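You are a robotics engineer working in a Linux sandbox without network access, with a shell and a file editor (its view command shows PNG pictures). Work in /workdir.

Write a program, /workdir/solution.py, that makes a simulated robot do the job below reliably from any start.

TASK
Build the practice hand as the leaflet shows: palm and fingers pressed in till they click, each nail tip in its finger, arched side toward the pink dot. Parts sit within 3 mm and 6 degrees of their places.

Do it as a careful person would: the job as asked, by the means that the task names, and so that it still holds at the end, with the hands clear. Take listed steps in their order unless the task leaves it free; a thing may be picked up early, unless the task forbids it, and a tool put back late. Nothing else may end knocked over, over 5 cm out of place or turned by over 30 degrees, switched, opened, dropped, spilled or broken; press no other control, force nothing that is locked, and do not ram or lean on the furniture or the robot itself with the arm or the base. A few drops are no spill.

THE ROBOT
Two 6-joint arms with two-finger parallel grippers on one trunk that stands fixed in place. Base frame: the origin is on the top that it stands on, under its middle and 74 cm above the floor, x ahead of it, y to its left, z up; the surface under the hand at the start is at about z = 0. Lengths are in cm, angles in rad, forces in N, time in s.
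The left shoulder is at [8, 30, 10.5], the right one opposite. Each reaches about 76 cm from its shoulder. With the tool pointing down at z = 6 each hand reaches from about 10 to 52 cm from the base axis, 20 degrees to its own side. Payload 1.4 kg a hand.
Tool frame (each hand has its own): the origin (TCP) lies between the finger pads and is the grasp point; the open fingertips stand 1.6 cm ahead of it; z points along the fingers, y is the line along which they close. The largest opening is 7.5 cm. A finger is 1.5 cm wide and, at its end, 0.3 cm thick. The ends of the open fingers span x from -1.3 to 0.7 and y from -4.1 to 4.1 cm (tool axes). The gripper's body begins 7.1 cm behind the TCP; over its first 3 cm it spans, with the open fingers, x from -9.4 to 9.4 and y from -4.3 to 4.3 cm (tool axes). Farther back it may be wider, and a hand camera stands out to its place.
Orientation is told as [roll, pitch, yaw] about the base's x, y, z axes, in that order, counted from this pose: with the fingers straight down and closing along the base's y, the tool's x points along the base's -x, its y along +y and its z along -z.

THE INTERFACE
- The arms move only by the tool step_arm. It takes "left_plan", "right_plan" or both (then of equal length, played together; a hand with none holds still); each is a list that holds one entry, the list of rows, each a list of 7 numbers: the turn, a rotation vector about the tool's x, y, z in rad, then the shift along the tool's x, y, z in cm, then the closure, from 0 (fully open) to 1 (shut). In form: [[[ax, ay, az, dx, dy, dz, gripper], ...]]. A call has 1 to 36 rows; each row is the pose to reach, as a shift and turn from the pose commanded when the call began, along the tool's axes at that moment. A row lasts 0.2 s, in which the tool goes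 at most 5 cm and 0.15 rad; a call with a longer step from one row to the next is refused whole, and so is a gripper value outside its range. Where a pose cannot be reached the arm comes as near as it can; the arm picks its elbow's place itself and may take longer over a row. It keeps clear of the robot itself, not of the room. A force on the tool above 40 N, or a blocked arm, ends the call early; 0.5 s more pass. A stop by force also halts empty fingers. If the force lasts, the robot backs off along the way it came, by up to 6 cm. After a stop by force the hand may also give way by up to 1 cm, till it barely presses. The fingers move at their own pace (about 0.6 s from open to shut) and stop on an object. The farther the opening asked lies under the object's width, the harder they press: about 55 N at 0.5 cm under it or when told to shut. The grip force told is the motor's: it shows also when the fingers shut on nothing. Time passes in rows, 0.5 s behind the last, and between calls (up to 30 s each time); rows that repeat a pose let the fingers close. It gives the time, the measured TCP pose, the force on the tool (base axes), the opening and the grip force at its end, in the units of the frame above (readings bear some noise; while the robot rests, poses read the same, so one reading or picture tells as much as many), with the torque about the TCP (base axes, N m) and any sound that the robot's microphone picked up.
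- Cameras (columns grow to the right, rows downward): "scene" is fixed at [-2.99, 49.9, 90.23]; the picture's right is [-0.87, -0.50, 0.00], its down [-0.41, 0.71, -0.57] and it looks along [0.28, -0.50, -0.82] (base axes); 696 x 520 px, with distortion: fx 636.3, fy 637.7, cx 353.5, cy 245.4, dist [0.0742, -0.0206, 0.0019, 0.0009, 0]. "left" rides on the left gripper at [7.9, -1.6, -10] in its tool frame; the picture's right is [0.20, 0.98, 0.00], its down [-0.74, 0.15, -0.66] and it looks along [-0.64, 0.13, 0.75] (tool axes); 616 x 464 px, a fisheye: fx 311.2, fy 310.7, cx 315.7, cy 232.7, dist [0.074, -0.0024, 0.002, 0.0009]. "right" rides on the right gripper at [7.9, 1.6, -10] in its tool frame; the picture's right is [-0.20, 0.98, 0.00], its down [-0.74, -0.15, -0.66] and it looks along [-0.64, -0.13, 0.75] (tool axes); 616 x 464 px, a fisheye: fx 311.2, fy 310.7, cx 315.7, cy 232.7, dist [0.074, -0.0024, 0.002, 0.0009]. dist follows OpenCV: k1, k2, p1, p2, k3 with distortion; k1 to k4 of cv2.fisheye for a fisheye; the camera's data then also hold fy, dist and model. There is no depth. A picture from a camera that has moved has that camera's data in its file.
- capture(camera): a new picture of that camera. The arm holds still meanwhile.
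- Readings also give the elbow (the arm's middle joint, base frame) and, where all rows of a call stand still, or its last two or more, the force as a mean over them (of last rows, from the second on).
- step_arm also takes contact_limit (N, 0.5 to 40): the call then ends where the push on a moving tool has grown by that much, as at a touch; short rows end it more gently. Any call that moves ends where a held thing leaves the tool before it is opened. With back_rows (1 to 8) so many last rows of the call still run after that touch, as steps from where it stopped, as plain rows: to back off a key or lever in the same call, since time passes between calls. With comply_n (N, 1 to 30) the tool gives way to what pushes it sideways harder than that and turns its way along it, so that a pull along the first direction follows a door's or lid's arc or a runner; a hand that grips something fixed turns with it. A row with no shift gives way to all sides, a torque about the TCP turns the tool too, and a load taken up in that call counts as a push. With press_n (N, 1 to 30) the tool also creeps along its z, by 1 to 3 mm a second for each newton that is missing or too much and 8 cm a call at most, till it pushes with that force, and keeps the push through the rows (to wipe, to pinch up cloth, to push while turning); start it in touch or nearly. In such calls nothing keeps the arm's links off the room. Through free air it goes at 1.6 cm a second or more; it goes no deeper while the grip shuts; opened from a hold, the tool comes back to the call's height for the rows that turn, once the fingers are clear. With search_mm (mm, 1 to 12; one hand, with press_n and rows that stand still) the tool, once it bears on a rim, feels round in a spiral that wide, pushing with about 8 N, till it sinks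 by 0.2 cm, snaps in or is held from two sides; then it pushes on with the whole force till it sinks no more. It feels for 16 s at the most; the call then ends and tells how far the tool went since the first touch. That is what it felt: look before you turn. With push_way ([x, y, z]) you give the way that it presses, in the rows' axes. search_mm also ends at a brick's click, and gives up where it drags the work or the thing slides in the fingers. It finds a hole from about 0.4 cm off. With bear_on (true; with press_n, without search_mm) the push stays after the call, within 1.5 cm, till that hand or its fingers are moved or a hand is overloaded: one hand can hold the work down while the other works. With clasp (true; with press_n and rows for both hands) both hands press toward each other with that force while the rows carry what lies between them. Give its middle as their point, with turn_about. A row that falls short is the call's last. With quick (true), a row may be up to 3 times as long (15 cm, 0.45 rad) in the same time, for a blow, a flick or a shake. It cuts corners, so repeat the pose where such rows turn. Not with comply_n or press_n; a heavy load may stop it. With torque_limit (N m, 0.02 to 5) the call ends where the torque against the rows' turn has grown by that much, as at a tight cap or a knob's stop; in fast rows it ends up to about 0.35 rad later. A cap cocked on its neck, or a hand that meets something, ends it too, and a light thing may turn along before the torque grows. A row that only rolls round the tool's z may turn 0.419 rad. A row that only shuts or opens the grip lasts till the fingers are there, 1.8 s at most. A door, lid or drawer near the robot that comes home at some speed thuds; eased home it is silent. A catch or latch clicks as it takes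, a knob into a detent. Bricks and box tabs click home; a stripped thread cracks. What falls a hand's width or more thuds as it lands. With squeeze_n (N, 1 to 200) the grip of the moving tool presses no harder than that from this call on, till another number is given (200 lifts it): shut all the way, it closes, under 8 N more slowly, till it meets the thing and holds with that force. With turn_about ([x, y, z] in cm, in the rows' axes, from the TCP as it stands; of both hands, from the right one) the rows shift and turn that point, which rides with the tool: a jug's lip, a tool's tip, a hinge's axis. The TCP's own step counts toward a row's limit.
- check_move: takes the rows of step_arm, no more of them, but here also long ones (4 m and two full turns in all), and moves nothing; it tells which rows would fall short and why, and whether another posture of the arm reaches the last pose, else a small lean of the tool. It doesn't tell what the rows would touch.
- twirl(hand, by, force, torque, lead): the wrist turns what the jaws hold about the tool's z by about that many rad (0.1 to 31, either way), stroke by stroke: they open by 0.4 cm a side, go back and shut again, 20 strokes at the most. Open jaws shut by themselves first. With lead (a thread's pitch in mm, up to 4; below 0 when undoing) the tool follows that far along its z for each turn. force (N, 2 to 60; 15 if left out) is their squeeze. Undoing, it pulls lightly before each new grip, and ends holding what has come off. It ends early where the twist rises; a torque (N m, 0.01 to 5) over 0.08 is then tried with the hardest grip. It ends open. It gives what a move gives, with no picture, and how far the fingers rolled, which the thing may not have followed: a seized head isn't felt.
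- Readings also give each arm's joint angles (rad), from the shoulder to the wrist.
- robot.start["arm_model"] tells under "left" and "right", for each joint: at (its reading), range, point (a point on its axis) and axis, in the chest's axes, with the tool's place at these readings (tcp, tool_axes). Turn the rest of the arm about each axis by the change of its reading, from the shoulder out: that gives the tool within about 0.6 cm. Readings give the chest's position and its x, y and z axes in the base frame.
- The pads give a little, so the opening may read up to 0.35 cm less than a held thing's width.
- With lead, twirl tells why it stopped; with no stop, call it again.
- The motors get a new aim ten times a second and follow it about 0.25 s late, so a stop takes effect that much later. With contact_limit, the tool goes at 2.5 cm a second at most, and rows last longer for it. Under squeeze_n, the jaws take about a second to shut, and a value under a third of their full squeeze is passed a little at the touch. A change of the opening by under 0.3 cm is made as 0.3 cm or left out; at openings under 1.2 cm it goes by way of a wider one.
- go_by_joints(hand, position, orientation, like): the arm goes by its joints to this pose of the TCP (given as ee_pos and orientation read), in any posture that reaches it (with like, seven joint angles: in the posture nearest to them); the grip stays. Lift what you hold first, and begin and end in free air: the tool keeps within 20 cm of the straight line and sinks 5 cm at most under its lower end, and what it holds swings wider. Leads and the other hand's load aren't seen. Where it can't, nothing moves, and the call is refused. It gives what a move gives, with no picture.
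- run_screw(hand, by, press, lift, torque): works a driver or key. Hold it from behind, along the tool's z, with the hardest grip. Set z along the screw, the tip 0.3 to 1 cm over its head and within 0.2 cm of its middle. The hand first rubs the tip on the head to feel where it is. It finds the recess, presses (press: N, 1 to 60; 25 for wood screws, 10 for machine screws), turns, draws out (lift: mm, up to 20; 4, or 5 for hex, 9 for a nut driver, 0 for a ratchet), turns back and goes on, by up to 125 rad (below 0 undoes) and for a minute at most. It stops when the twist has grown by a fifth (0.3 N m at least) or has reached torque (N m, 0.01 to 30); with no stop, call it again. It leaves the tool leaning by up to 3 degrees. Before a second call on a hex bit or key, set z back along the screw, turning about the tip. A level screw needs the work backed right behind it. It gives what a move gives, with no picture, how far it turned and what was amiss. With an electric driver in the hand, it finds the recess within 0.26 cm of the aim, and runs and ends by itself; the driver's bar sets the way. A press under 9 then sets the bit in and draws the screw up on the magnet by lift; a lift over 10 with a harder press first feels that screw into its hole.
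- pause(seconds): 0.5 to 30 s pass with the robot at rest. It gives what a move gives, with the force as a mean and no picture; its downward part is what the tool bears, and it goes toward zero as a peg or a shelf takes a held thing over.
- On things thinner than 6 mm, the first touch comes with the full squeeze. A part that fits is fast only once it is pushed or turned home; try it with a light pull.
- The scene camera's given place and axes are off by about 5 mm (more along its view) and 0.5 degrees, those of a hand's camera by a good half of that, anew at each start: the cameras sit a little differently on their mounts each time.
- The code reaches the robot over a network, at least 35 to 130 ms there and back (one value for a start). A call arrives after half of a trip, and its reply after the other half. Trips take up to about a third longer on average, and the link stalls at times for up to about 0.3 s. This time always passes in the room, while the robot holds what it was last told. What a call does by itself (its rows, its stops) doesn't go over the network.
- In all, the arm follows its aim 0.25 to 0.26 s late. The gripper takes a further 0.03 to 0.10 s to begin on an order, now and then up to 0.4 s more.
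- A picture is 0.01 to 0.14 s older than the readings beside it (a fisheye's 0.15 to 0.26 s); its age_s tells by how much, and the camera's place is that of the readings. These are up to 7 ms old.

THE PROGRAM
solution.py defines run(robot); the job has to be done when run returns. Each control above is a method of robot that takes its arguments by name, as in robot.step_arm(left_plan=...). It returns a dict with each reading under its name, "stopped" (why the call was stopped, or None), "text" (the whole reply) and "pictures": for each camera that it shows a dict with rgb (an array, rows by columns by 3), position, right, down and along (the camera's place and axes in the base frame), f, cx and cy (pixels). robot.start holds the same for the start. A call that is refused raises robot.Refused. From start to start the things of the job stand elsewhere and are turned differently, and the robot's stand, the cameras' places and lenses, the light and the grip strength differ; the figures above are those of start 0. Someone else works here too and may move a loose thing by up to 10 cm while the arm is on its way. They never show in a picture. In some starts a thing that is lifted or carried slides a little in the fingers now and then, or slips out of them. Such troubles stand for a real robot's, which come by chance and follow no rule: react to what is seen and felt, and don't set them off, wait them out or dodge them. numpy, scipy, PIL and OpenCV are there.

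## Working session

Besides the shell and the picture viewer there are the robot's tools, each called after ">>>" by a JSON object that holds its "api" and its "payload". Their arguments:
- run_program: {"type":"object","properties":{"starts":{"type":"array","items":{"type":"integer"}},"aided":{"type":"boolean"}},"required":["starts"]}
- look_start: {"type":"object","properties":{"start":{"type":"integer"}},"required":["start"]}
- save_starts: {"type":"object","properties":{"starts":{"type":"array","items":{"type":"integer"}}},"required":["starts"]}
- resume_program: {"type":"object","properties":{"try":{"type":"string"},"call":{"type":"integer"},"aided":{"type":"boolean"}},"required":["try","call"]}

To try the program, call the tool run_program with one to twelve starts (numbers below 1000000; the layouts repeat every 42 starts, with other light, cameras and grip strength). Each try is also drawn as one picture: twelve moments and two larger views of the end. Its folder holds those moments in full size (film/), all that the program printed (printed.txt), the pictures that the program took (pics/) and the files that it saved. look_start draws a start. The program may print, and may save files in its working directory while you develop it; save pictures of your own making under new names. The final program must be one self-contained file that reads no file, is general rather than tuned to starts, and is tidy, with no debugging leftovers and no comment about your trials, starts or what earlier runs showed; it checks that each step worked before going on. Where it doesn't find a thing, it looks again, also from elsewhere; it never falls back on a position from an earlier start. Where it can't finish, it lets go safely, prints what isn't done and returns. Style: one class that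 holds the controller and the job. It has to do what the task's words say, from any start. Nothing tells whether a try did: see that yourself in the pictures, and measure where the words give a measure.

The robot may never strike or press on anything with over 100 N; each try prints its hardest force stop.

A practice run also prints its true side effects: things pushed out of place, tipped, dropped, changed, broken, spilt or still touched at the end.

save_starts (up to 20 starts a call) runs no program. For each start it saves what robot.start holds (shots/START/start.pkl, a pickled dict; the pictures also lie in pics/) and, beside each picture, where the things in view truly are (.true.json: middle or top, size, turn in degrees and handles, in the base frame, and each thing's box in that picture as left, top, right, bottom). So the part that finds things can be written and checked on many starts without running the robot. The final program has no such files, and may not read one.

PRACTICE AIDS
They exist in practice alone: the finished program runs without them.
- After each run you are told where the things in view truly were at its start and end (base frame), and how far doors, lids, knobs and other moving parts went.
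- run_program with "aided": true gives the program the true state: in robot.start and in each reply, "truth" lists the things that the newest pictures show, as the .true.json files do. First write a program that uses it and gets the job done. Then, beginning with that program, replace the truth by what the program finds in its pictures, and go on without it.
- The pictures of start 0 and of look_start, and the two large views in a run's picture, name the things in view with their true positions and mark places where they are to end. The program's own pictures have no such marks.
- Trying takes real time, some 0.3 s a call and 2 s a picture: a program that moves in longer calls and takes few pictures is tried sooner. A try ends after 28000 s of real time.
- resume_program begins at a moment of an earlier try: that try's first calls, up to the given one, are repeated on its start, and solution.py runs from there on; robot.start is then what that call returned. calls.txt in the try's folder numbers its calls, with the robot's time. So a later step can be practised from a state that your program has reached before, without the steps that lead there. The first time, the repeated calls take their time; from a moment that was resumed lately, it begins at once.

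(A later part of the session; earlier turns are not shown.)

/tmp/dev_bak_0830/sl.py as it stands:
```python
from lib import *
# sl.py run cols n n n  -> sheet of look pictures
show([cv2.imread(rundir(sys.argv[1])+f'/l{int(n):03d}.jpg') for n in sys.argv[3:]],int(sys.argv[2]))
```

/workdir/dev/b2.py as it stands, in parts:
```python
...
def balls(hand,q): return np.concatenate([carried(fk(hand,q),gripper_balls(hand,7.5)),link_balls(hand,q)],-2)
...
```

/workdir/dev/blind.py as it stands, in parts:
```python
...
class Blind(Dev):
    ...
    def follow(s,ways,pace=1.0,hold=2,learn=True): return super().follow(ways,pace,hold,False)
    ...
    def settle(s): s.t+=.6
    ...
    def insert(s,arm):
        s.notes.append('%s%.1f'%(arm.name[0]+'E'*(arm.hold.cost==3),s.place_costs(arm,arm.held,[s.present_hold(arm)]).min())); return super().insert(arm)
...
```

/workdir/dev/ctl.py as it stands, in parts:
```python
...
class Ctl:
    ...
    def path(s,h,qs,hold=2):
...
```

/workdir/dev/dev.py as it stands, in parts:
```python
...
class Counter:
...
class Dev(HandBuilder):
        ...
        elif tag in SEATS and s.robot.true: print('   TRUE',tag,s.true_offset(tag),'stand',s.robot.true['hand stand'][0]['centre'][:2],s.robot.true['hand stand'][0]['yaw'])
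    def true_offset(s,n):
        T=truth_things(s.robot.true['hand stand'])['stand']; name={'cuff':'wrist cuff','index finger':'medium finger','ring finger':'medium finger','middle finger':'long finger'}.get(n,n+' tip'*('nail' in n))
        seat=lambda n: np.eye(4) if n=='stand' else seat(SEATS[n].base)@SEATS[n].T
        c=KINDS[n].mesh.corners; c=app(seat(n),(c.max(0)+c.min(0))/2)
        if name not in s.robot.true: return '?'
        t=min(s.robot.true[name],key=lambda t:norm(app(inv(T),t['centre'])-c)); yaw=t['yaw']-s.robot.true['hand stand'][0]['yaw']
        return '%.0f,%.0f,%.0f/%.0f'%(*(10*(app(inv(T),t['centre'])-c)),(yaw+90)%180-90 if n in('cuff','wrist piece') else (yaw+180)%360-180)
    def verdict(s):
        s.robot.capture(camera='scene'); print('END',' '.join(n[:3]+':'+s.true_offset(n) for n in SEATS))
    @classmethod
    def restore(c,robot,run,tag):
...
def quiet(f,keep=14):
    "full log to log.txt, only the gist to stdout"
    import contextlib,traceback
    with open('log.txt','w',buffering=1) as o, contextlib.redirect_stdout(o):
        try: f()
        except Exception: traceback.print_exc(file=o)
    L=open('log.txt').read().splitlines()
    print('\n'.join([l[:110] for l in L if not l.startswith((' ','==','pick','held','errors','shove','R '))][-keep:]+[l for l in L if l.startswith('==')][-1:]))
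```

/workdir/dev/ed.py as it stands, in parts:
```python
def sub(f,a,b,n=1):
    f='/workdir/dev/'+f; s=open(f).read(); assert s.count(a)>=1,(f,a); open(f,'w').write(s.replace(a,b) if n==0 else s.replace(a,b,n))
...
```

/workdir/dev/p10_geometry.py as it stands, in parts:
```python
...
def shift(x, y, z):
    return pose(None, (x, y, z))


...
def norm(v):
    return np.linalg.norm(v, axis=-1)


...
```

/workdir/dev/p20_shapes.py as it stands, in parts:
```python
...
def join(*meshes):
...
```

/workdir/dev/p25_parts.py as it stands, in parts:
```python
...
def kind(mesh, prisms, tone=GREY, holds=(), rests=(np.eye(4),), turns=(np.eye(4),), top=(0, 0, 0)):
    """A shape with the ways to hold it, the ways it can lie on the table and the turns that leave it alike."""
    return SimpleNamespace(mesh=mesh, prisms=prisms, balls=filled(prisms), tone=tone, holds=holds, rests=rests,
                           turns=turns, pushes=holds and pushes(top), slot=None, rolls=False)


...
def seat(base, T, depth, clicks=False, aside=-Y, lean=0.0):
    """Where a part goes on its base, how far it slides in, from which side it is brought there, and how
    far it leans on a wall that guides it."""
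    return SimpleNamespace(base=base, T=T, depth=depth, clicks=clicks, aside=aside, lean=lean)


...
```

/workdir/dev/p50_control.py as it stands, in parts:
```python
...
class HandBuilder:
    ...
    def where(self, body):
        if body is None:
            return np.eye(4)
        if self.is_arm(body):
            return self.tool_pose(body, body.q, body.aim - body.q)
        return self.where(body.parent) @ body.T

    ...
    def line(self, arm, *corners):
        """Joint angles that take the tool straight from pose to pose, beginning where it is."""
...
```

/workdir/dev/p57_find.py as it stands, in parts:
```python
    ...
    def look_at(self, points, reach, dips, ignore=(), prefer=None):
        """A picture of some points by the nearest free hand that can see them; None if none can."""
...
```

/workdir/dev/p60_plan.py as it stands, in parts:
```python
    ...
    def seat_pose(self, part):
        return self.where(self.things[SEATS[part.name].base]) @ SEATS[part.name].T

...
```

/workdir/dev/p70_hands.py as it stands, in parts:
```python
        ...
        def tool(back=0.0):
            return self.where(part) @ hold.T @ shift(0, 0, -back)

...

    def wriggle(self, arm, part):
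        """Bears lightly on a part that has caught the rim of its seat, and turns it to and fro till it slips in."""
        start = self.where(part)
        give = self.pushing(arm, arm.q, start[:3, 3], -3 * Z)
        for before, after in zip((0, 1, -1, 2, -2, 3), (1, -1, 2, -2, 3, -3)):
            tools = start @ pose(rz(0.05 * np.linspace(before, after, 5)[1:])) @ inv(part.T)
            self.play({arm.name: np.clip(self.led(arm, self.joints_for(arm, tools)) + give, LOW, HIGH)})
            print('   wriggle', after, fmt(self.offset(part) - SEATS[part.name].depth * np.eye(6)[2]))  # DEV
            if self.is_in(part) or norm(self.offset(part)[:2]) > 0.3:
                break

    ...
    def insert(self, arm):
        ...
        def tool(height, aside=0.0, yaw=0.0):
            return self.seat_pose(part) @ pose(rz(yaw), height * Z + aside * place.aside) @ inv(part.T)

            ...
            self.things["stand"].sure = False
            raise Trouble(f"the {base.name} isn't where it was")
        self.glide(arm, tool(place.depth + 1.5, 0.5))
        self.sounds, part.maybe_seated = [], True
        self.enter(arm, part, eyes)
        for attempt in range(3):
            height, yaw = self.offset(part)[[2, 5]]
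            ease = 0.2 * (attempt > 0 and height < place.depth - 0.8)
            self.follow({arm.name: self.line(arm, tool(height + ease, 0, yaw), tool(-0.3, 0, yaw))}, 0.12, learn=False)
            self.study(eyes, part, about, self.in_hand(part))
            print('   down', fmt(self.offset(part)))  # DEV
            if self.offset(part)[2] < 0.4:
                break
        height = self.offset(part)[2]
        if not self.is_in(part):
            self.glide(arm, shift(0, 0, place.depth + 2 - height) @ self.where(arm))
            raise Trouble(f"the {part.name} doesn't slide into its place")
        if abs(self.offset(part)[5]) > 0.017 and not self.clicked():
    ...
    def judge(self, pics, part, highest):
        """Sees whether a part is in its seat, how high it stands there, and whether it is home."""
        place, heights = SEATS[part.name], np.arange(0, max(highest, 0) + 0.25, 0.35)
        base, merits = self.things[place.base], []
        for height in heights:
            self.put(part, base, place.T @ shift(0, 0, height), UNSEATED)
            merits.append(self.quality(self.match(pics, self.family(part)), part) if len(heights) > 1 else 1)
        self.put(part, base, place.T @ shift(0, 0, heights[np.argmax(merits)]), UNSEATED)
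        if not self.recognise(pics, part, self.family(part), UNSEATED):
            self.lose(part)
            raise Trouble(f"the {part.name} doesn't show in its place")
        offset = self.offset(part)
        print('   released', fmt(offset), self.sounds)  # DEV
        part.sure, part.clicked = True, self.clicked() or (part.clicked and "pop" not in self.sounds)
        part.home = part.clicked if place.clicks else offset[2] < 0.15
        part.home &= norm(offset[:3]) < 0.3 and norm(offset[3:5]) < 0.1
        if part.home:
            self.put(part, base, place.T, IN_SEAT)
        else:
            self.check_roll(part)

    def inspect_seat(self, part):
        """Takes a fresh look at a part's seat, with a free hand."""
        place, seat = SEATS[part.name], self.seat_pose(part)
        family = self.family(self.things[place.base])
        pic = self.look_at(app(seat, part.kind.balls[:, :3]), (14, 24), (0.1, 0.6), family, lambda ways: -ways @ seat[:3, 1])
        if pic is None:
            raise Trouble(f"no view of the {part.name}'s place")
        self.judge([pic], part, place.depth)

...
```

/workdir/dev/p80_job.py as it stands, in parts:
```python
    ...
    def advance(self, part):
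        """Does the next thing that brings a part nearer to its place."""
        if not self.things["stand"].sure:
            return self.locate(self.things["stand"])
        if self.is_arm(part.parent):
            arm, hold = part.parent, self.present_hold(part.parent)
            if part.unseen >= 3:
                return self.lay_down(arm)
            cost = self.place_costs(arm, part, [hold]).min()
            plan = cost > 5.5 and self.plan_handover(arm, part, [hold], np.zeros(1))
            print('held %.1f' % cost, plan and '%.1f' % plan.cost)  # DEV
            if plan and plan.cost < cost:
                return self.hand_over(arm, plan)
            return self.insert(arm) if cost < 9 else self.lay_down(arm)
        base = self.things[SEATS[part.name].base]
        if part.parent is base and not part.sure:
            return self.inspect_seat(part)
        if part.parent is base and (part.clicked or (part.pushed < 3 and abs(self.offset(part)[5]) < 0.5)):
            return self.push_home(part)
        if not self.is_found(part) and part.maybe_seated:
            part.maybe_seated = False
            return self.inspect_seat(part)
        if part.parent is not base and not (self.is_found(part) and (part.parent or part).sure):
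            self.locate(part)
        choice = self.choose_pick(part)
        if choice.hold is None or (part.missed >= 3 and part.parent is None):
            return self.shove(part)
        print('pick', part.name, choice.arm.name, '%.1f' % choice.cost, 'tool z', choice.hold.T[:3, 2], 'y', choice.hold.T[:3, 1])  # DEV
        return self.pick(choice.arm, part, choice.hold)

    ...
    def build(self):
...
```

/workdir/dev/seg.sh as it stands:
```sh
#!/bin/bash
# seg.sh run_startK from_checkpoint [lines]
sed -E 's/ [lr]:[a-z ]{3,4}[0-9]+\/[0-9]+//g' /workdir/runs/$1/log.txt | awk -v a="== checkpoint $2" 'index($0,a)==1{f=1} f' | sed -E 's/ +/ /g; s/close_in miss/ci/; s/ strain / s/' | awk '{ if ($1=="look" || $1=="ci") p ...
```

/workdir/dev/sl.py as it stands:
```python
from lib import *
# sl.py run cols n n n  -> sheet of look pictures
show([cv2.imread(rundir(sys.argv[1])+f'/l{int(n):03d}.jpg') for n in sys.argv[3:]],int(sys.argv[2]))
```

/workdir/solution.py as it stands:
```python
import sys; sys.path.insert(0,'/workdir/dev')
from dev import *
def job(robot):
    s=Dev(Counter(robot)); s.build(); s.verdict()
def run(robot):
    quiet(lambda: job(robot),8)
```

```bash
cd /workdir/dev; cat ed.py; cat > e.py <<'E'
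from ed import *
sub('p70_hands.py',"""            self.follow({arm.name: self.line(arm, tool(height + ease, 0, yaw), tool(-0.3, 0, yaw))}, 0.12, learn=False)
""","""            bottom = tool(-0.3, 0.7 * place.lean, yaw)  # a nail that is let go against its back wall tips forward
            self.follow({arm.name: self.line(arm, tool(height + ease, 0, yaw), bottom)}, 0.12, learn=False)
""")
sub('p70_hands.py',"""    def wriggle(self""","""    def is_askew(self, part):
        \"\"\"Whether a part stands in its seat in a way that pressing doesn't mend.\"\"\"
        offset = self.offset(part)
        return abs(offset[5]) > 0.5 or (SEATS[part.name].lean > 0 and offset[3] > 0.026)

    def wriggle(self""")
sub('p70_hands.py',"""norm(offset[3:5]) < 0.1
""","""norm(offset[3:5]) < 0.1 and (part.clicked or not self.is_askew(part))
""")
sub('p70_hands.py',"""        pic = self.look_at(app(seat, part.kind.balls[:, :3]), (14, 24), (0.1, 0.6), family, lambda ways: -ways @ seat[:3, 1])
""","""        pic = self.look_at(app(seat, part.kind.balls[:, :3]), (14, 24), (0.1, 0.6), family,
                           lambda ways: 1.5 * (place.lean > 0) * abs(ways @ seat[:3, 0]) - ways @ seat[:3, 1])
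""")
sub('p80_job.py',"(part.pushed < 3 and abs(self.offset(part)[5]) < 0.5)","(part.pushed < 3 and not self.is_askew(part))")
sub('dev.py',"""        return '%.0f,%.0f,%.0f/%.0f'%(*(10*(app(inv(T),t['centre'])-c)),(yaw+90)%180-90 if n in('cuff','wrist piece') else (yaw+180)%360-180)
""","""        v=np.r_[10*(app(inv(T),t['centre'])-c),(yaw+90)%180-90 if n in('cuff','wrist piece') else (yaw+180)%360-180,min(t['tilt'],180-t['tilt']) if n in('cuff','wrist piece') else t['tilt']]
        return v if raw else '%.0f,%.0f,%.0f/%.0f/%.0f'%tuple(v)
""")
sub('dev.py',"def true_offset(s,n):","def true_offset(s,n,raw=False):")
sub('dev.py',"""print('END',' '.join(n[:3]+':'+s.true_offset(n) for n in SEATS))
""","""print(' END',' '.join(n[:3]+':'+s.true_offset(n) for n in SEATS))
        V={n:s.true_offset(n,True) for n in SEATS}; print('ODD',' '.join(n[:3]+':'+s.true_offset(n) for n,v in V.items() if isinstance(v,str) or norm(v[:3])>1.9 or abs(v[3])>3 or v[4]>1))
""")
sub('dev.py',"""[-keep:]+[l for l in L if l.startswith('==')][-1:]))""","""[-keep:]))""")
E
python e.py; cat > provoke.py <<'E'
import sys; sys.path.insert(0,'/workdir/dev')
from dev import *
class P(Dev):
    done=()
    def release(s,arm,opening):
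        p=arm.held
        if p is not None and 'nail' in p.name and p.parent is s.things[SEATS[p.name].base] and p.name not in s.done:
            s.done+=(p.name,); d=s.seat_pose(p)[:3,:3]@[0,0.2,0.2]; print('   provoke')
            s.follow({arm.name:s.line(arm,shift(*d)@s.where(arm))},0.12,learn=False); s.settle()
        super().release(arm,opening)
    def judge(s,pics,part,h):
        super().judge(pics,part,h)
        if 'nail' in part.name: print('   TRUTH',part.name,s.true_offset(part.name),'home',part.home)
def job(robot):
    s=P(Counter(robot)); s.build(); s.verdict()
def run(robot):
    quiet(lambda: job(robot),8)
E
cp provoke.py ../solution.py; python blind.py 27
```

```text
def sub(f,a,b,n=1):
    f='/workdir/dev/'+f; s=open(f).read(); assert s.count(a)>=1,(f,a); open(f,'w').write(s.replace(a,b) if n==0 else s.replace(a,b,n))
def cut(f,a,b,new):
    "replace from the start of a up to the start of b (None: the end)"
    f='/workdir/dev/'+f; s=open(f).read(); i=s.index(a); j=len(s) if b is None else s.index(b,i); open(f,'w').write(s[:i]+new+s[j:])
27 cu:l0.9,noeye wr:l0.9 pa:H,l0.4 in:l0.4 mi:r1.6 ri:r1.6 th:H,l0.6 sh:H,r1.1 re:l1.6 pu:r1.2 ye:r1.2 te:r1.1 bl:r1.1 1086/23
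```

>>> {"api": "run_program", "payload": {"starts": [106,107,108,110,113,97], "aided": true}}

```text
start 106: the program ran to its end; ended at 1701 s after 858 calls; force stops 0; side effects: none; picture: runs/038_start106/film.png
truly, at the start (base frame, cm): wrist cuff middle [47.4, -4.6, 0.5], turned -109.0 degrees; wrist piece middle [17.3, 31.3, 1.5], turned 109.0 degrees; yellow nail tip middle [24.7, -11.8, 2.2], turned -120.0 degrees; purple nail tip middle [17.9, -23.5, 2.2], turned -120.0 degrees; teal nail tip middle [23.0, -14.7, 2.2], turned -120.0 degrees; blue nail tip middle [19.6, -20.6, 2.2], turned -120.0 degrees; red nail tip middle [21.3, -17.6, 2.2], turned -120.0 degrees; palm middle [34.2, 16.0, 1.7], turned 134.0 degrees; long finger middle [31.8, -35.9, 5.3], turned -89.0 degrees; medium finger middle [31.7, -23.3, 4.8], turned -89.0 degrees; medium finger middle [31.8, -31.7, 4.8], turned -89.0 degrees; short finger middle [37.4, -42.7, 0.9], turned 26.0 degrees; thumb middle [11.8, 6.6, 0.9], turned 3.0 degrees; finger rack middle [31.7, -27.5, 0.9], turned -89.0 degrees; practice hand leaflet middle [60.3, -33.1, 13.3], turned -105.0 degrees; tip rack middle [21.3, -17.6, 0.7], turned -120.0 degrees
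truly, at the end (base frame, cm): wrist cuff middle [31.0, 0.1, 1.9], turned -91.0 degrees; wrist piece middle [31.0, 0.0, 3.9], turned -91.0 degrees; yellow nail tip middle [30.7, 1.1, 21.1], turned -91.0 degrees; purple nail tip middle [30.8, 3.4, 20.0], turned -91.0 degrees; teal nail tip middle [30.6, -1.0, 20.0], turned -90.0 degrees; blue nail tip middle [30.5, -2.8, 18.9], turned -90.0 degrees; red nail tip middle [30.8, 7.1, 14.7], turned -91.0 degrees; palm middle [31.0, 1.3, 9.4], turned -90.0 degrees; long finger middle [31.0, 1.1, 16.9], turned -91.0 degrees; medium finger middle [31.0, 3.3, 16.4], turned -91.0 degrees; medium finger middle [31.0, -1.1, 16.4], turned -90.0 degrees; short finger middle [31.0, -3.3, 15.6], turned -90.0 degrees; thumb middle [31.1, 6.6, 11.8], turned -91.0 degrees; finger rack middle [31.7, -27.5, 0.9], turned -89.0 degrees; practice hand leaflet middle [60.3, -33.1, 13.3], turned -105.0 degrees; tip rack middle [21.3, -18.1, 0.7], turned -119.0 degrees
blue nail: no way to take the blue nail
blue nail: no way to take the blue nail
blue nail: no way to take the blue nail
blue nail: no way to take the blue nail
blue nail: no way to take the blue nail
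the blue nail couldn't be put in its place
Not done: blue nail
ODD tea:-1,-1,1/0/7 blu:-5,-2,5/0/20

start 107: the program ran to its end; ended at 1663 s after 849 calls; force stops 0; side effects: none; picture: runs/038_start107/film.png
truly, at the start (base frame, cm): wrist cuff middle [41.9, 31.3, 0.5], turned -15.0 degrees; wrist piece middle [24.6, 18.8, 1.5], turned -26.0 degrees; yellow nail tip middle [25.4, 3.2, 2.2], turned -121.0 degrees; purple nail tip middle [18.5, -8.5, 2.2], turned -121.0 degrees; teal nail tip middle [23.7, 0.3, 2.2], turned -121.0 degrees; blue nail tip middle [20.3, -5.5, 2.2], turned -121.0 degrees; red nail tip middle [22.0, -2.6, 2.2], turned -121.0 degrees; palm middle [44.6, 45.2, 1.7], turned -112.0 degrees; long finger middle [40.8, -18.3, 5.3], turned -80.0 degrees; medium finger middle [38.7, -5.9, 4.8], turned -80.0 degrees; medium finger middle [40.1, -14.2, 4.8], turned -80.0 degrees; short finger middle [35.2, 7.0, 0.9], turned 89.0 degrees; thumb middle [31.8, -22.7, 0.9], turned -176.0 degrees; hand stand middle [36.0, 15.0, 3.8], turned -90.0 degrees; finger rack middle [39.4, -10.0, 0.9], turned -80.0 degrees; practice hand leaflet middle [64.5, -9.2, 13.3], turned -109.0 degrees
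truly, at the end (base frame, cm): wrist cuff middle [36.1, 15.0, 1.9], turned -88.0 degrees; wrist piece middle [36.1, 14.9, 3.9], turned -88.0 degrees; yellow nail tip middle [25.4, 3.3, 2.2], turned -121.0 degrees; purple nail tip middle [34.5, -25.7, 0.2], turned -90.0 degrees; teal nail tip middle [23.7, 0.3, 2.2], turned -121.0 degrees; blue nail tip middle [20.3, -5.5, 2.2], turned -121.0 degrees; red nail tip middle [35.6, 22.0, 14.7], turned -85.0 degrees; palm middle [36.0, 16.3, 9.4], turned -89.0 degrees; long finger middle [36.1, 16.0, 16.9], turned -89.0 degrees; medium finger middle [36.0, 18.2, 16.4], turned -87.0 degrees; medium finger middle [36.1, 13.8, 16.4], turned -88.0 degrees; short finger middle [36.1, 11.6, 15.6], turned -85.0 degrees; thumb middle [35.9, 21.5, 11.8], turned -89.0 degrees; hand stand middle [36.1, 14.9, 3.8], turned -89.0 degrees
purple nail: the purple nail slipped out of the left hand
purple nail: the purple nail doesn't show in its place
purple nail: the jaws didn't close on the purple nail
purple nail: the purple nail slipped out of the right hand
purple nail: the jaws didn't close on the purple nail
the purple nail couldn't be put in its place
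Not done: purple nail, yellow nail, teal nail, blue nail
ODD sho:-0,-1,0/4/0 red:-0,-1,1/4/0 pur:439,-20,-197/-1/90 yel:125,-106,-188/-32/0 tea:133,-123,-177/-32/0 blu

start 108: the program ran to its end; ended at 2088 s after 979 calls; force stops 0; side effects: none; picture: runs/038_start108/film.png
truly, at the start (base frame, cm): wrist cuff middle [36.6, 7.6, 0.5], turned -15.0 degrees; wrist piece middle [28.1, 25.6, 1.5], turned 92.0 degrees; yellow nail tip middle [19.7, -22.9, 2.2], turned -73.0 degrees; purple nail tip middle [23.7, -35.9, 2.2], turned -73.0 degrees; teal nail tip middle [20.7, -26.2, 2.2], turned -73.0 degrees; blue nail tip middle [22.7, -32.7, 2.2], turned -73.0 degrees; red nail tip middle [21.7, -29.4, 2.2], turned -73.0 degrees; palm middle [22.3, 5.7, 1.7], turned 0.0 degrees; long finger middle [46.8, -38.1, 5.3], turned -88.0 degrees; medium finger middle [46.4, -25.5, 4.8], turned -88.0 degrees; medium finger middle [46.7, -33.9, 4.8], turned -88.0 degrees; short finger middle [31.2, -45.1, 0.9], turned -36.0 degrees; thumb middle [35.0, -18.4, 0.9], turned 14.0 degrees; finger rack middle [46.5, -29.7, 0.9], turned -88.0 degrees; tip rack middle [21.7, -29.4, 0.7], turned -73.0 degrees; practice hand leaflet middle [64.5, -36.1, 13.3], turned -89.0 degrees
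truly, at the end (base frame, cm): wrist cuff middle [36.0, -5.0, 1.9], turned -89.0 degrees; wrist piece middle [36.0, -5.0, 3.9], turned 89.0 degrees; yellow nail tip middle [35.7, -3.9, 21.1], turned -89.0 degrees; purple nail tip middle [35.7, -1.7, 20.0], turned -94.0 degrees; teal nail tip middle [35.7, -6.1, 20.0], turned -93.0 degrees; blue nail tip middle [35.7, -8.3, 18.5], turned -88.0 degrees; red nail tip middle [35.7, 2.1, 14.7], turned -90.0 degrees; palm middle [36.0, -3.7, 9.4], turned -90.0 degrees; long finger middle [36.0, -3.9, 16.9], turned -91.0 degrees; medium finger middle [36.0, -1.7, 16.4], turned -90.0 degrees; medium finger middle [36.0, -6.1, 16.4], turned -90.0 degrees; short finger middle [36.0, -8.3, 15.6], turned -90.0 degrees; thumb middle [36.0, 1.6, 11.8], turned -89.0 degrees; tip rack middle [21.8, -29.6, 0.7], turned -73.0 degrees; finger rack middle [46.6, -29.7, 0.9], turned -88.0 degrees; practice hand leaflet middle [64.5, -36.1, 13.3], turned -89.0 degrees
The hand is built.
ODD pur:0,0,1/-4/0

start 110: the program ran to its end; ended at 1716 s after 861 calls; force stops 0; side effects: none; picture: runs/038_start110/film.png
truly, at the start (base frame, cm): wrist cuff middle [41.9, 24.6, 0.5], turned 111.0 degrees; wrist piece middle [30.4, -5.8, 1.5], turned -25.0 degrees; yellow nail tip middle [22.2, -8.0, 2.2], turned -112.0 degrees; purple nail tip middle [17.2, -20.6, 2.2], turned -112.0 degrees; teal nail tip middle [21.0, -11.1, 2.2], turned -112.0 degrees; blue nail tip middle [18.5, -17.4, 2.2], turned -112.0 degrees; red nail tip middle [19.7, -14.3, 2.2], turned -112.0 degrees; palm middle [51.1, 12.1, 1.7], turned 32.0 degrees; long finger middle [43.7, -27.7, 5.3], turned -88.0 degrees; medium finger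 middle [43.4, -15.1, 4.8], turned -88.0 degrees; medium finger middle [43.6, -23.5, 4.8], turned -88.0 degrees; short finger middle [29.9, -29.0, 0.9], turned -26.0 degrees; thumb middle [49.8, -3.3, 0.9], turned 108.0 degrees; finger rack middle [43.5, -19.3, 0.9], turned -88.0 degrees; hand stand middle [36.0, 5.0, 3.8], turned -90.0 degrees; tip rack middle [19.7, -14.3, 0.7], turned -112.0 degrees
truly, at the end (base frame, cm): wrist cuff middle [36.0, 5.0, 1.9], turned 90.0 degrees; wrist piece middle [36.0, 5.0, 3.9], turned -89.0 degrees; yellow nail tip middle [35.7, 6.1, 21.1], turned -91.0 degrees; purple nail tip middle [35.7, 8.3, 20.0], turned -91.0 degrees; teal nail tip middle [35.7, 3.9, 20.0], turned -91.0 degrees; blue nail tip middle [35.7, 1.7, 18.5], turned -88.0 degrees; red nail tip middle [35.7, 12.1, 14.7], turned -86.0 degrees; palm middle [36.0, 6.3, 9.4], turned -90.0 degrees; long finger middle [36.0, 6.1, 16.9], turned -90.0 degrees; medium finger middle [36.0, 8.3, 16.4], turned -90.0 degrees; medium finger middle [36.0, 3.9, 16.4], turned -90.0 degrees; short finger middle [36.0, 1.7, 15.6], turned -90.0 degrees; thumb middle [36.0, 11.5, 11.8], turned -89.0 degrees; finger rack middle [43.6, -19.3, 0.9], turned -88.0 degrees
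teal nail: the right arm was stopped: None
The hand is built.
ODD red:0,0,1/4/0

start 113: the program ran to its end; ended at 1680 s after 815 calls; force stops 0; side effects: none; picture: runs/038_start113/film.png
truly, at the start (base frame, cm): wrist cuff middle [57.4, 27.7, 0.5], turned -34.0 degrees; wrist piece middle [36.1, 19.3, 1.5], turned -143.0 degrees; yellow nail tip middle [28.0, -9.0, 2.2], turned -121.0 degrees; teal nail tip middle [26.3, -12.0, 2.2], turned -121.0 degrees; red nail tip middle [24.6, -14.9, 2.2], turned -121.0 degrees; palm middle [32.5, 36.7, 1.7], turned -119.0 degrees; long finger middle [37.8, -27.0, 5.3], turned -92.0 degrees; medium finger middle [38.3, -14.5, 4.8], turned -92.0 degrees; medium finger middle [38.0, -22.8, 4.8], turned -92.0 degrees; short finger middle [47.7, -14.4, 0.9], turned -42.0 degrees; thumb middle [23.9, 2.7, 0.9], turned 18.0 degrees; finger rack middle [38.1, -18.7, 0.9], turned -92.0 degrees; tip rack middle [24.6, -14.9, 0.7], turned -121.0 degrees; hand stand middle [36.0, 5.0, 3.8], turned -90.0 degrees; practice hand leaflet middle [67.3, -27.4, 13.3], turned -97.0 degrees
truly, at the end (base frame, cm): wrist cuff middle [36.0, 5.0, 1.9], turned -90.0 degrees; wrist piece middle [36.0, 5.0, 3.9], turned 91.0 degrees; yellow nail tip middle [35.7, 6.1, 21.1], turned -90.0 degrees; purple nail tip middle [35.7, 8.3, 20.0], turned -84.0 degrees; teal nail tip middle [35.7, 3.9, 20.0], turned -93.0 degrees; blue nail tip middle [35.7, 1.7, 18.5], turned -87.0 degrees; red nail tip middle [35.6, 12.1, 14.7], turned -90.0 degrees; palm middle [36.0, 6.3, 9.4], turned -90.0 degrees; long finger middle [36.0, 6.1, 16.9], turned -90.0 degrees; medium finger middle [36.0, 8.3, 16.4], turned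 -88.0 degrees; medium finger middle [36.0, 3.9, 16.4], turned -90.0 degrees; short finger middle [36.0, 1.7, 15.6], turned -90.0 degrees; thumb middle [36.0, 11.5, 11.8], turned -88.0 degrees; finger rack middle [38.1, -18.7, 0.9], turned -92.0 degrees; tip rack middle [24.7, -15.0, 0.7], turned -120.0 degrees
short finger: the jaws didn't close on the short finger
The hand is built.
ODD pur:-0,0,1/6/0

start 97: the program ran to its end; ended at 1882 s after 930 calls; force stops 0; side effects: ph tip purple on the floor; picture: runs/038_start97/film.png
truly, at the start (base frame, cm): wrist cuff middle [48.3, 33.2, 0.5], turned 93.0 degrees; wrist piece middle [31.2, 45.7, 1.5], turned 27.0 degrees; yellow nail tip middle [34.7, 3.4, 2.2], turned -99.0 degrees; purple nail tip middle [32.5, -10.0, 2.2], turned -99.0 degrees; teal nail tip middle [34.2, 0.1, 2.2], turned -99.0 degrees; blue nail tip middle [33.1, -6.6, 2.2], turned -99.0 degrees; red nail tip middle [33.6, -3.3, 2.2], turned -99.0 degrees; palm middle [15.4, 49.2, 1.7], turned -139.0 degrees; long finger middle [41.4, -6.9, 5.3], turned -103.0 degrees; medium finger middle [44.2, 5.3, 4.8], turned -103.0 degrees; medium finger middle [42.3, -2.9, 4.8], turned -103.0 degrees; short finger middle [15.3, 5.0, 0.9], turned -47.0 degrees; thumb middle [49.2, 20.1, 0.9], turned -171.0 degrees; hand stand middle [36.0, 25.0, 3.8], turned -90.0 degrees; tip rack middle [33.6, -3.3, 0.7], turned -99.0 degrees; finger rack middle [43.3, 1.2, 0.9], turned -103.0 degrees
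truly, at the end (base frame, cm): wrist cuff middle [36.0, 25.0, 1.9], turned 90.0 degrees; wrist piece middle [36.0, 25.0, 3.9], turned -90.0 degrees; teal nail tip middle [34.1, 0.1, 2.2], turned -99.0 degrees; blue nail tip middle [33.0, -6.6, 2.2], turned -99.0 degrees; red nail tip middle [35.7, 32.1, 14.7], turned -90.0 degrees; palm middle [36.0, 26.3, 9.4], turned -90.0 degrees; long finger middle [36.0, 26.1, 16.9], turned -90.0 degrees; medium finger middle [36.0, 28.3, 16.4], turned -91.0 degrees; medium finger middle [36.0, 23.9, 16.4], turned -90.0 degrees; short finger middle [36.0, 21.7, 15.6], turned -90.0 degrees; thumb middle [36.0, 31.5, 11.8], turned -90.0 degrees; hand stand middle [36.0, 25.0, 3.8], turned -90.0 degrees
purple nail: the purple nail slipped out of the left hand
purple nail: the purple nail wasn't found
purple nail: the purple nail wasn't found
purple nail: the purple nail wasn't found
purple nail: the purple nail wasn't found
the purple nail couldn't be put in its place
Not done: purple nail, yellow nail, teal nail, blue nail
ODD pur:-29,-1541,-937/122/90 yel:226,-10,-188/-9/0 tea:238,-16,-177/-9/0 blu:283,-27,-162/-9/0
```

```bash
cd /workdir/dev; for r in 107 97; do echo "=== $r"; W=250 ./seg.sh 038_start$r red 26; done
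```

```text
=== 107
== checkpoint red nail: call 540 t=1049
 TRUE red nail -0,-1,1/1/0 stand [36.1, 14.9] -89.0
pick purple nail right 8.8 tool z [-0.342 0. -0.94 ] y [ 0. -1. 0.]
 look 110 tip ra q0.83 try0 s1; ci 2.2 [-0.752 -0.382 -0.178]; ci 0 [ 0.447 -0.075 0.125]; grasp width 0.18 0.32
held inf 8.7
 look 111 purple q0.74 try0 s8; ci 2.2 [ 1.472 -0.107 -0.708]; ci 0 [-0.172 -1.039 0.594]; grasp width 0.18 0.32
 look 112 purple q0.69 try0 s2;held inf 4.8
 look 113 purple q0.77 try0 s5; ci 2.2 [-1.136 -0.604 0.286]; ci 0 [-0.176 0.418 0.563]; grasp width 0.15 0.32
 look 114 purple q0.76 try0 s1;held inf 8.7
 look 115 purple q0.72 try0 s5; ci 2.2 [-0.166 0.161 -0.843]; ci 0 [-2.823 2.535 -0.13 ]; ci 0 [ 0.839 -1.571 -0.107]; ci 0 [0.287 0.123 1.14 ]; grasp width 0.21 0.32
 look 116 purple q0.69 try0 s1;held inf 4.8
 look 117 purple q0.68 try0 s2; ci 2.2 [ 0.051 0.224 -1.575]; ci 0 [ 0.832 0.506 -0.027]; grasp width 0.24 0.32
 look 118 purple q0.72 try0 s1;held inf 8.7
 look 119 purple q0.72 try0 s3; ci 2.2 [-1.829 1.271 0.162]; ci 0 [ 2.016 -0.361 -0.507]; ci 0 [ 0.653 -0.133 1.363]; grasp width 0.21 0.32
 look 120 purple q0.69 try4a s1;held inf 4.8
 look 121 purple q0.70 try0 s1; ci 2.2 [-1.349 -0.122 0.033]; ci 0 [ 1.7 0.05 -1.359]; ci 0 [-0.215 0.048 1.748]; grasp width 0.24 0.32
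 look 122 purple q0.73 try0 s1;held inf 8.7
 look 123 purple q0.75 try0 s1; ci 2.2 [ 0.45 1.308 -2.108]; ci 0 [ 0.649 -0.45 -0.641]; grasp width 0.21 0.32
 look 124 purple q0.70 try0 s1;held inf 4.8
 look 125 purple q0.70 try0 s2; ci 2.2 [ 0.086 0.823 -0.508]; ci 0 [ 0.445 -0.694 -0.176]; grasp width 0.24 0.32
 look 126 purple q0.73 try0 s1;held 2.5 False
 look 127 purple q0.76 try0 s20; look 128 purple q0.77 try2n s14; peck 0 miss ( -1.5 0.9 -1.9|-0.1 0.1 -0.2) off ( -1.9 -1.8 0.4| 0.5 4.1 0.9)
 look 129 purple q0.74 try2n s28; peck 1 miss ( 0.8 0.0 22.9| 2.1 2.3 0.1) off ( 1.3 -0.5 14.7| 2.6 4.4 1.2)
purple nail: the purple nail doesn't go into its place
held inf 9.9
 look 130 purple q0.53 try8a s8; ci 2.2 [ 1.471 -0.441 0.479]; ci 0 [-2.038 -1.04 -0.18 ]; ci 0 [ 1.797 0.571 -0.304]; grasp width 0.0 0.32
=== 97
== checkpoint red nail: call 578 t=1098
 TRUE red nail -0,0,1/0/0 stand [36.0, 25.0] -90.0
pick purple nail left 4.4 tool z [ 0. 0.643 -0.766] y [-1. 0. 0.]
 look 123 tip ra q0.83 try0 s4; ci 2.2 [-2.691 -4.334 -3.232]; ci 2.2 [2.038 0.178 1.127]; ci 0 [-1.603 0.603 -0.207]; grasp width 0.82 1.0
 look 124 purple q0.75 try0 s3;held 1.2 False
 ! 595 step_arm stopped in row 17 (left hand): the held thing left the tool; the commanded pose is now the measured one {'heard': 'thud, thud', 'stopped in row 17 (left hand)': 'the held thing left the tool; the commanded pose is now the measured one
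purple nail: the purple nail slipped out of the left hand
 search 125 
 search 126 
 search 127 
 search 128 
 search 129 
 search 130 
 search 131 
 search 132 
 search 133 
 search 134 
 search 135 
 search 136 
 search 137 
 search 138 
 search 139 
 search 140 
 search 141 
 search 142 
 search 143 
```

```bash
cd /workdir/dev; W=250 ./seg.sh 038_start106 yellow 34; for r in 106 107 108 110 113 97; do echo "== $r"; grep -h -A1 "released" ../runs/038_start$r/log.txt | grep -B1 TRUTH | grep -v '^--' | paste - - | sed 's/  */ /g' | cut -c1-120; done
```

```text
== checkpoint yellow nail: call 752 t=1486
 TRUE yellow nail -1,0,1/-4/0 stand [31.0, 0.0] -90.0
pick teal nail right 2.2 tool z [-0.574 0. -0.819] y [ 0. -1. 0.]
 ! 753 step_arm None {'right hand out of reach, approached as far as the arm can': "row 10 (row 10: the arm would meet the robot's body; short by 0.3 cm and 0.0 rad)"}
teal nail: the right arm was stopped: None
pick teal nail right 3.1 tool z [-0.819 0. -0.574] y [ 0. -1. 0.]
 ! 756 step_arm None {'right hand out of reach, approached as far as the arm can': "row 11 (row 11: the arm would meet the robot's body; short by 0.5 cm and 0.035 rad)"}
 ! 758 step_arm None {'right hand out of reach, approached as far as the arm can': "row 1 (row 1: the arm would meet the robot's body; short by 0.3 cm and 0.035 rad)"}
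teal nail: the right arm was stopped: None
pick teal nail left 4.9 tool z [ 0. 0.766 -0.643] y [-1. 0. 0.]
 look 146 tip ra q0.81 try1 s14; ci 2.2 [-1.952 -1.784 -2.588]; ci 2.2 [ 0.848 -0.753 0.496]; ci 0 [-0.941 0.577 -0.322]; grasp width 0.75 1.0
 look 147 teal n q0.71 try0 s1;held 2.1 False
 look 148 teal n q0.74 try8a s22; look 149 teal n q0.77 try0 s13; peck 0 miss ( 0.9 -0.6 -2.4| 0.2 0.4 0.0) off ( 0.3 -2.9 1.2|-0.3 0.2 1.0)
 look 150 teal n q0.70 try8a s8; peck 1 miss ( 0.3 0.7 -0.8|-0.3 0.0 -0.4) off ( 0.5 -0.3 -7.8|-2.0 -0.0 0.0)
 look 151 teal n q0.70 try8 s34; down ( 0.2 0.2 -0.2|-0.1 -0.2 0.8)
 provoke
 ! 797 step_arm stopped in row 5 (left hand): the held thing left the tool; the commanded pose is now the measured one {'stopped in row 5 (left hand)': 'the held thing left the tool; the commanded pose is now the measured one'}
 look 152 teal n q0.74 try2n s14; released ( 0.1 -0.3 -0.1| 0.0 0.0 1.5) []
 TRUTH teal nail -0,0,1/-1/0 home True
== checkpoint teal nail: call 805 t=1584
 TRUE teal nail -0,0,1/-1/0 stand [31.0, 0.0] -90.0
pick blue nail left 2.7 tool z [ 0.5 0. -0.866] y [0. 1. 0.]
 look 153 tip ra q0.83 try0 s9; ci 2.2 [-0.074 0.888 -2.276]; ci 0 [ 0.156 -1.52 0.487]; grasp width 0.18 0.32
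held 2.3 False
 look 154 blue n q0.76 try8 s33; look 155 blue n q0.75 try8 s14; peck 0 miss ( 0.9 -1.0 -2.9|-0.1 0.2 -0.0) off ( 0.9 -3.0 1.0|-0.2 0.5 -0.1)
 look 156 blue n q0.67 try8 s11; peck 1 miss ( -0.1 0.7 3.9|-0.1 -0.8 -0.2) off ( -0.3 0.5 -2.7|-0.2 0.1 -0.8)
 wriggle 1 ( 0.6 -0.5 -2.8|-0.4 0.1 1.7)
 wriggle -1 ( -0.0 -0.4 -2.7|-0.0 0.2 -3.3)
 wriggle 2 ( 0.3 -0.9 -3.2|-0.6 0.1 4.5)
 look 157 blue n q0.68 try8 s22; down ( -0.2 -0.2 5.8|-0.1 -0.8 4.9)
 look 158 blue n q0.67 try8 s17; down ( 0.0 -0.3 5.6| 0.4 -1.0 5.2)
 look 159 blue n q0.69 try8 s19; down ( -0.0 -0.3 5.7| 0.4 -1.2 5.3)
 square ( 0.7 -0.2 7.9| 0.8 -1.1 2.4)
 provoke
== 106
 released ( -0.5 -0.1 0.3|-0.4 -0.2 -2.5) []	 TRUTH red nail 0,0,1/-4/0 home True
 released ( 0.1 0.1 -0.1| 3.9 0.8 0.8) []	 TRUTH purple nail 0,-1,1/1/5 home False
 released ( -0.3 0.0 0.1|-0.0 -0.3 -1.7) []	 TRUTH purple nail -1,0,1/-3/0 home True
 released ( 0.1 0.2 0.1| 4.8 0.4 -0.6) []	 TRUTH yellow nail -0,-1,1/-2/6 home False
 released ( 0.1 -0.2 -0.1|-0.5 -0.1 -0.7) []	 TRUTH yellow nail -1,0,1/-4/0 home True
 released ( 0.1 -0.3 -0.1| 0.0 0.0 1.5) []	 TRUTH teal nail -0,0,1/-1/0 home True
 released ( 0.0 0.6 4.6| 5.6 -16.7 2.0) []	 TRUTH blue nail -5,-2,5/0/20 home False
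== 107
 released ( -0.1 -0.2 0.1|-0.6 -0.2 -1.1) []	 TRUTH red nail -0,-1,1/1/0 home True
== 108
 released ( 0.2 0.3 0.1|-0.7 -0.1 -0.6) []	 TRUTH red nail 0,0,1/0/0 home True
 released ( 0.2 -0.1 0.2|-0.5 -0.3 -2.0) []	 TRUTH purple nail 0,0,1/-4/0 home True
 released ( 0.0 0.1 -0.2| 4.1 -0.7 0.1) []	 TRUTH yellow nail 0,-1,1/-1/5 home False
 released ( 0.4 -0.2 -0.3|-1.0 0.7 1.3) []	 TRUTH yellow nail 0,0,1/1/0 home True
 released ( -0.1 0.1 0.4|-0.3 -0.4 1.1) []	 TRUTH teal nail -0,0,1/-3/0 home True
 released ( 0.1 -0.3 -0.3| 2.9 -0.2 0.7) []	 TRUTH blue nail 0,-1,1/2/5 home False
 released ( 0.2 -0.3 -0.1|-0.4 0.1 0.8) []	 TRUTH blue nail 0,0,1/2/0 home True
 released ( -0.0 0.2 -1.0|-2.1 3.4 0.4) []	 TRUTH red nail 0,0,1/0/0 home True
 released ( -0.0 -0.0 -0.1|-0.6 0.1 -1.8) []	 TRUTH purple nail 0,0,1/-4/0 home True
 released ( 0.1 0.1 -0.1|-0.7 0.2 1.0) []	 TRUTH yellow nail 0,0,1/1/0 home True
 released ( 0.0 0.1 -0.1|-0.5 -0.0 -3.2) []	 TRUTH teal nail -0,0,1/-3/0 home True
 released ( 0.0 -0.0 -0.2|-0.0 0.5 1.6) []	 TRUTH blue nail 0,0,1/2/0 home True
== 110
 released ( 0.1 0.5 0.0| 4.8 0.1 0.8) []	 TRUTH red nail 0,-2,1/2/6 home False
 released ( 0.2 0.3 -0.0|-0.2 -0.4 0.3) []	 TRUTH red nail 0,0,1/4/0 home True
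 released ( 0.1 0.1 0.1| 3.8 0.6 1.0) []	 TRUTH purple nail -0,-1,1/1/5 home False
 released ( 0.1 -0.4 -0.3|-1.5 0.0 -0.9) []	 TRUTH purple nail -0,0,1/-1/0 home True
 released ( -0.1 0.2 0.1| 4.4 -0.6 -0.5) []	 TRUTH yellow nail 0,-1,1/-2/5 home False
 released ( -0.1 -0.2 -0.2|-1.0 -0.4 0.2) []	 TRUTH yellow nail 0,0,1/-1/0 home True
 released ( 0.2 0.1 -0.0| 3.7 -1.1 -0.1) []	 TRUTH teal nail 0,-1,1/1/5 home False
 released ( -0.2 0.0 -0.3|-1.1 -0.2 -0.4) []	 TRUTH teal nail 0,0,1/-1/0 home True
 released ( 0.1 -0.1 0.2|-0.5 0.3 1.8) []	 TRUTH blue nail 0,0,1/2/0 home True
 released ( -0.1 0.0 -0.2|-0.3 -0.5 2.6) []	 TRUTH red nail 0,0,1/4/0 home True
 released ( -0.0 -0.0 -0.3|-0.8 1.3 -2.3) []	 TRUTH purple nail -0,0,1/-1/0 home True
 released ( -0.0 -0.0 -0.3|-1.1 0.3 -1.3) []	 TRUTH yellow nail 0,0,1/-1/0 home True
 released ( -0.0 0.2 -0.4|-1.3 0.9 1.1) []	 TRUTH teal nail 0,0,1/-1/0 home True
 released ( -0.0 0.1 -0.3|-0.9 0.7 1.2) []	 TRUTH blue nail 0,0,1/2/0 home True
== 113
 released ( 0.4 0.5 -0.1| 4.5 -0.6 -0.8) []	 TRUTH red nail 0,-2,1/2/5 home False
 released ( 0.2 0.2 0.2|-0.4 -0.2 -0.6) []	 TRUTH red nail 0,-1,1/0/0 home True
 released ( 0.2 -0.2 -0.1|-0.8 0.3 2.8) []	 TRUTH purple nail -0,0,1/6/0 home True
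 released ( -0.1 -0.0 -0.2|-0.4 -0.3 0.4) []	 TRUTH yellow nail 0,0,1/0/0 home True
 released ( -0.1 -0.0 -0.2| 3.6 -0.2 -0.4) []	 TRUTH teal nail 0,-1,1/-2/5 home False
 released ( -0.2 -0.3 -0.4|-1.5 -0.2 -1.0) []	 TRUTH teal nail 0,0,1/-1/0 home True
 released ( 0.1 -0.1 -0.3|-0.7 0.1 1.4) []	 TRUTH blue nail 0,0,1/3/0 home True
 released ( 0.1 -0.1 -0.2|-0.1 -1.1 0.0) []	 TRUTH red nail 0,-1,1/0/0 home True
 released ( 0.1 -0.3 -0.5|-0.9 2.2 1.1) []	 TRUTH purple nail -0,0,1/6/0 home True
 released ( -0.1 0.1 -0.1|-1.0 -0.3 -1.0) []	 TRUTH yellow nail 0,0,1/0/0 home True
 released ( -0.0 0.1 -0.2|-0.9 0.4 -0.1) []	 TRUTH teal nail 0,0,1/-3/0 home True
 released ( 0.0 -0.1 -0.4|-1.1 1.2 2.1) []	 TRUTH blue nail 0,0,1/3/0 home True
== 97
 released ( -0.2 -0.2 -0.1|-0.3 -0.5 0.1) []	 TRUTH red nail -0,0,1/0/0 home True
```

```bash
cd /workdir/dev; python sl.py 038_start106 2 155 156 159 160; grep -A14 "square ( *0.7" ../runs/038_start106/log.txt | cut -c1-200
```

```text
038_106 red l 0.21 z [0.423, 0.0, -0.906] down ( -0.1  -0.2   0.3| 0.5  0.2 -0.2)  rel -0.1 -0.4 
038_106 pur l 0.18 z [0.643, 0.0, -0.766] down (  0.3   0.2   0.4| 0.6 -0.4 -1.2) sq rel 0.1 3.9 LEAN
038_106 pur r 0.13 z [-0.707, 0.0, -0.707] down ( -0.6  -0.1   0.6| 0.0 -0.0  0.7)  rel 0.0 -0.0 
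038_106 yel r 0.23 z [-0.643, 0.0, -0.766] down ( -0.3   0.0   0.5| 0.3  0.6  1.1) sq rel 0.2 4.8 LEAN
038_106 yel r 0.16 z [-0.707, 0.0, -0.707] down ( -0.2  -0.2   0.5|-0.1  0.5  0.7)  rel -0.2 -0.5 
038_106 tea l 0.75 z [0.0, 0.766, -0.643] down (  0.2   0.2  -0.2|-0.1 -0.2  0.8)  rel -0.3 0.0 
038_106 blu l 0.18 z [0.5, 0.0, -0.866] down ( -0.0  -0.3   5.7| 0.4 -1.2  5.3) sq rel 0.6 5.6 LEAN
   square (  0.7  -0.2   7.9| 0.8 -1.1  2.4)
   provoke
      look 160 blue n q0.76 try8n strain 33 l:palm85/49 l:inde69/130 l:midd54/113 l:ring38/47 l:shor66/35 l:yell83/58 l:teal25/54 l:blue75/31 l:purp80/64 r:stan82/156 r:cuff70/82 r:wris82/37 r:palm68/
   released (  0.0   0.6   4.6| 5.6 -16.7  2.0) []
   TRUTH blue nail -5,-2,5/0/20 home False
blue nail: no way to take the blue nail
blue nail: no way to take the blue nail
blue nail: no way to take the blue nail
blue nail: no way to take the blue nail
blue nail: no way to take the blue nail
blue nail: no way to take the blue nail
the blue nail couldn't be put in its place
Not done: blue nail
 END cuf:-1,0,0/-1/0 wri:0,0,0/-1/0 pal:0,0,0/0/0 ind:0,0,1/-1/0 mid:0,0,0/-1/0 rin:0,0,1/0/0 thu:-0,1,0/-1/0 sho:0,0,0/0/0 red:0,1,1/-1/0 pur:-1,1,1/-1/0 yel:-0,0,1/-1/0 tea:-1,-1,1/0/7 blu:-5,-2,5/0
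ODD tea:-1,-1,1/0/7 blu:-5,-2,5/0/20
```

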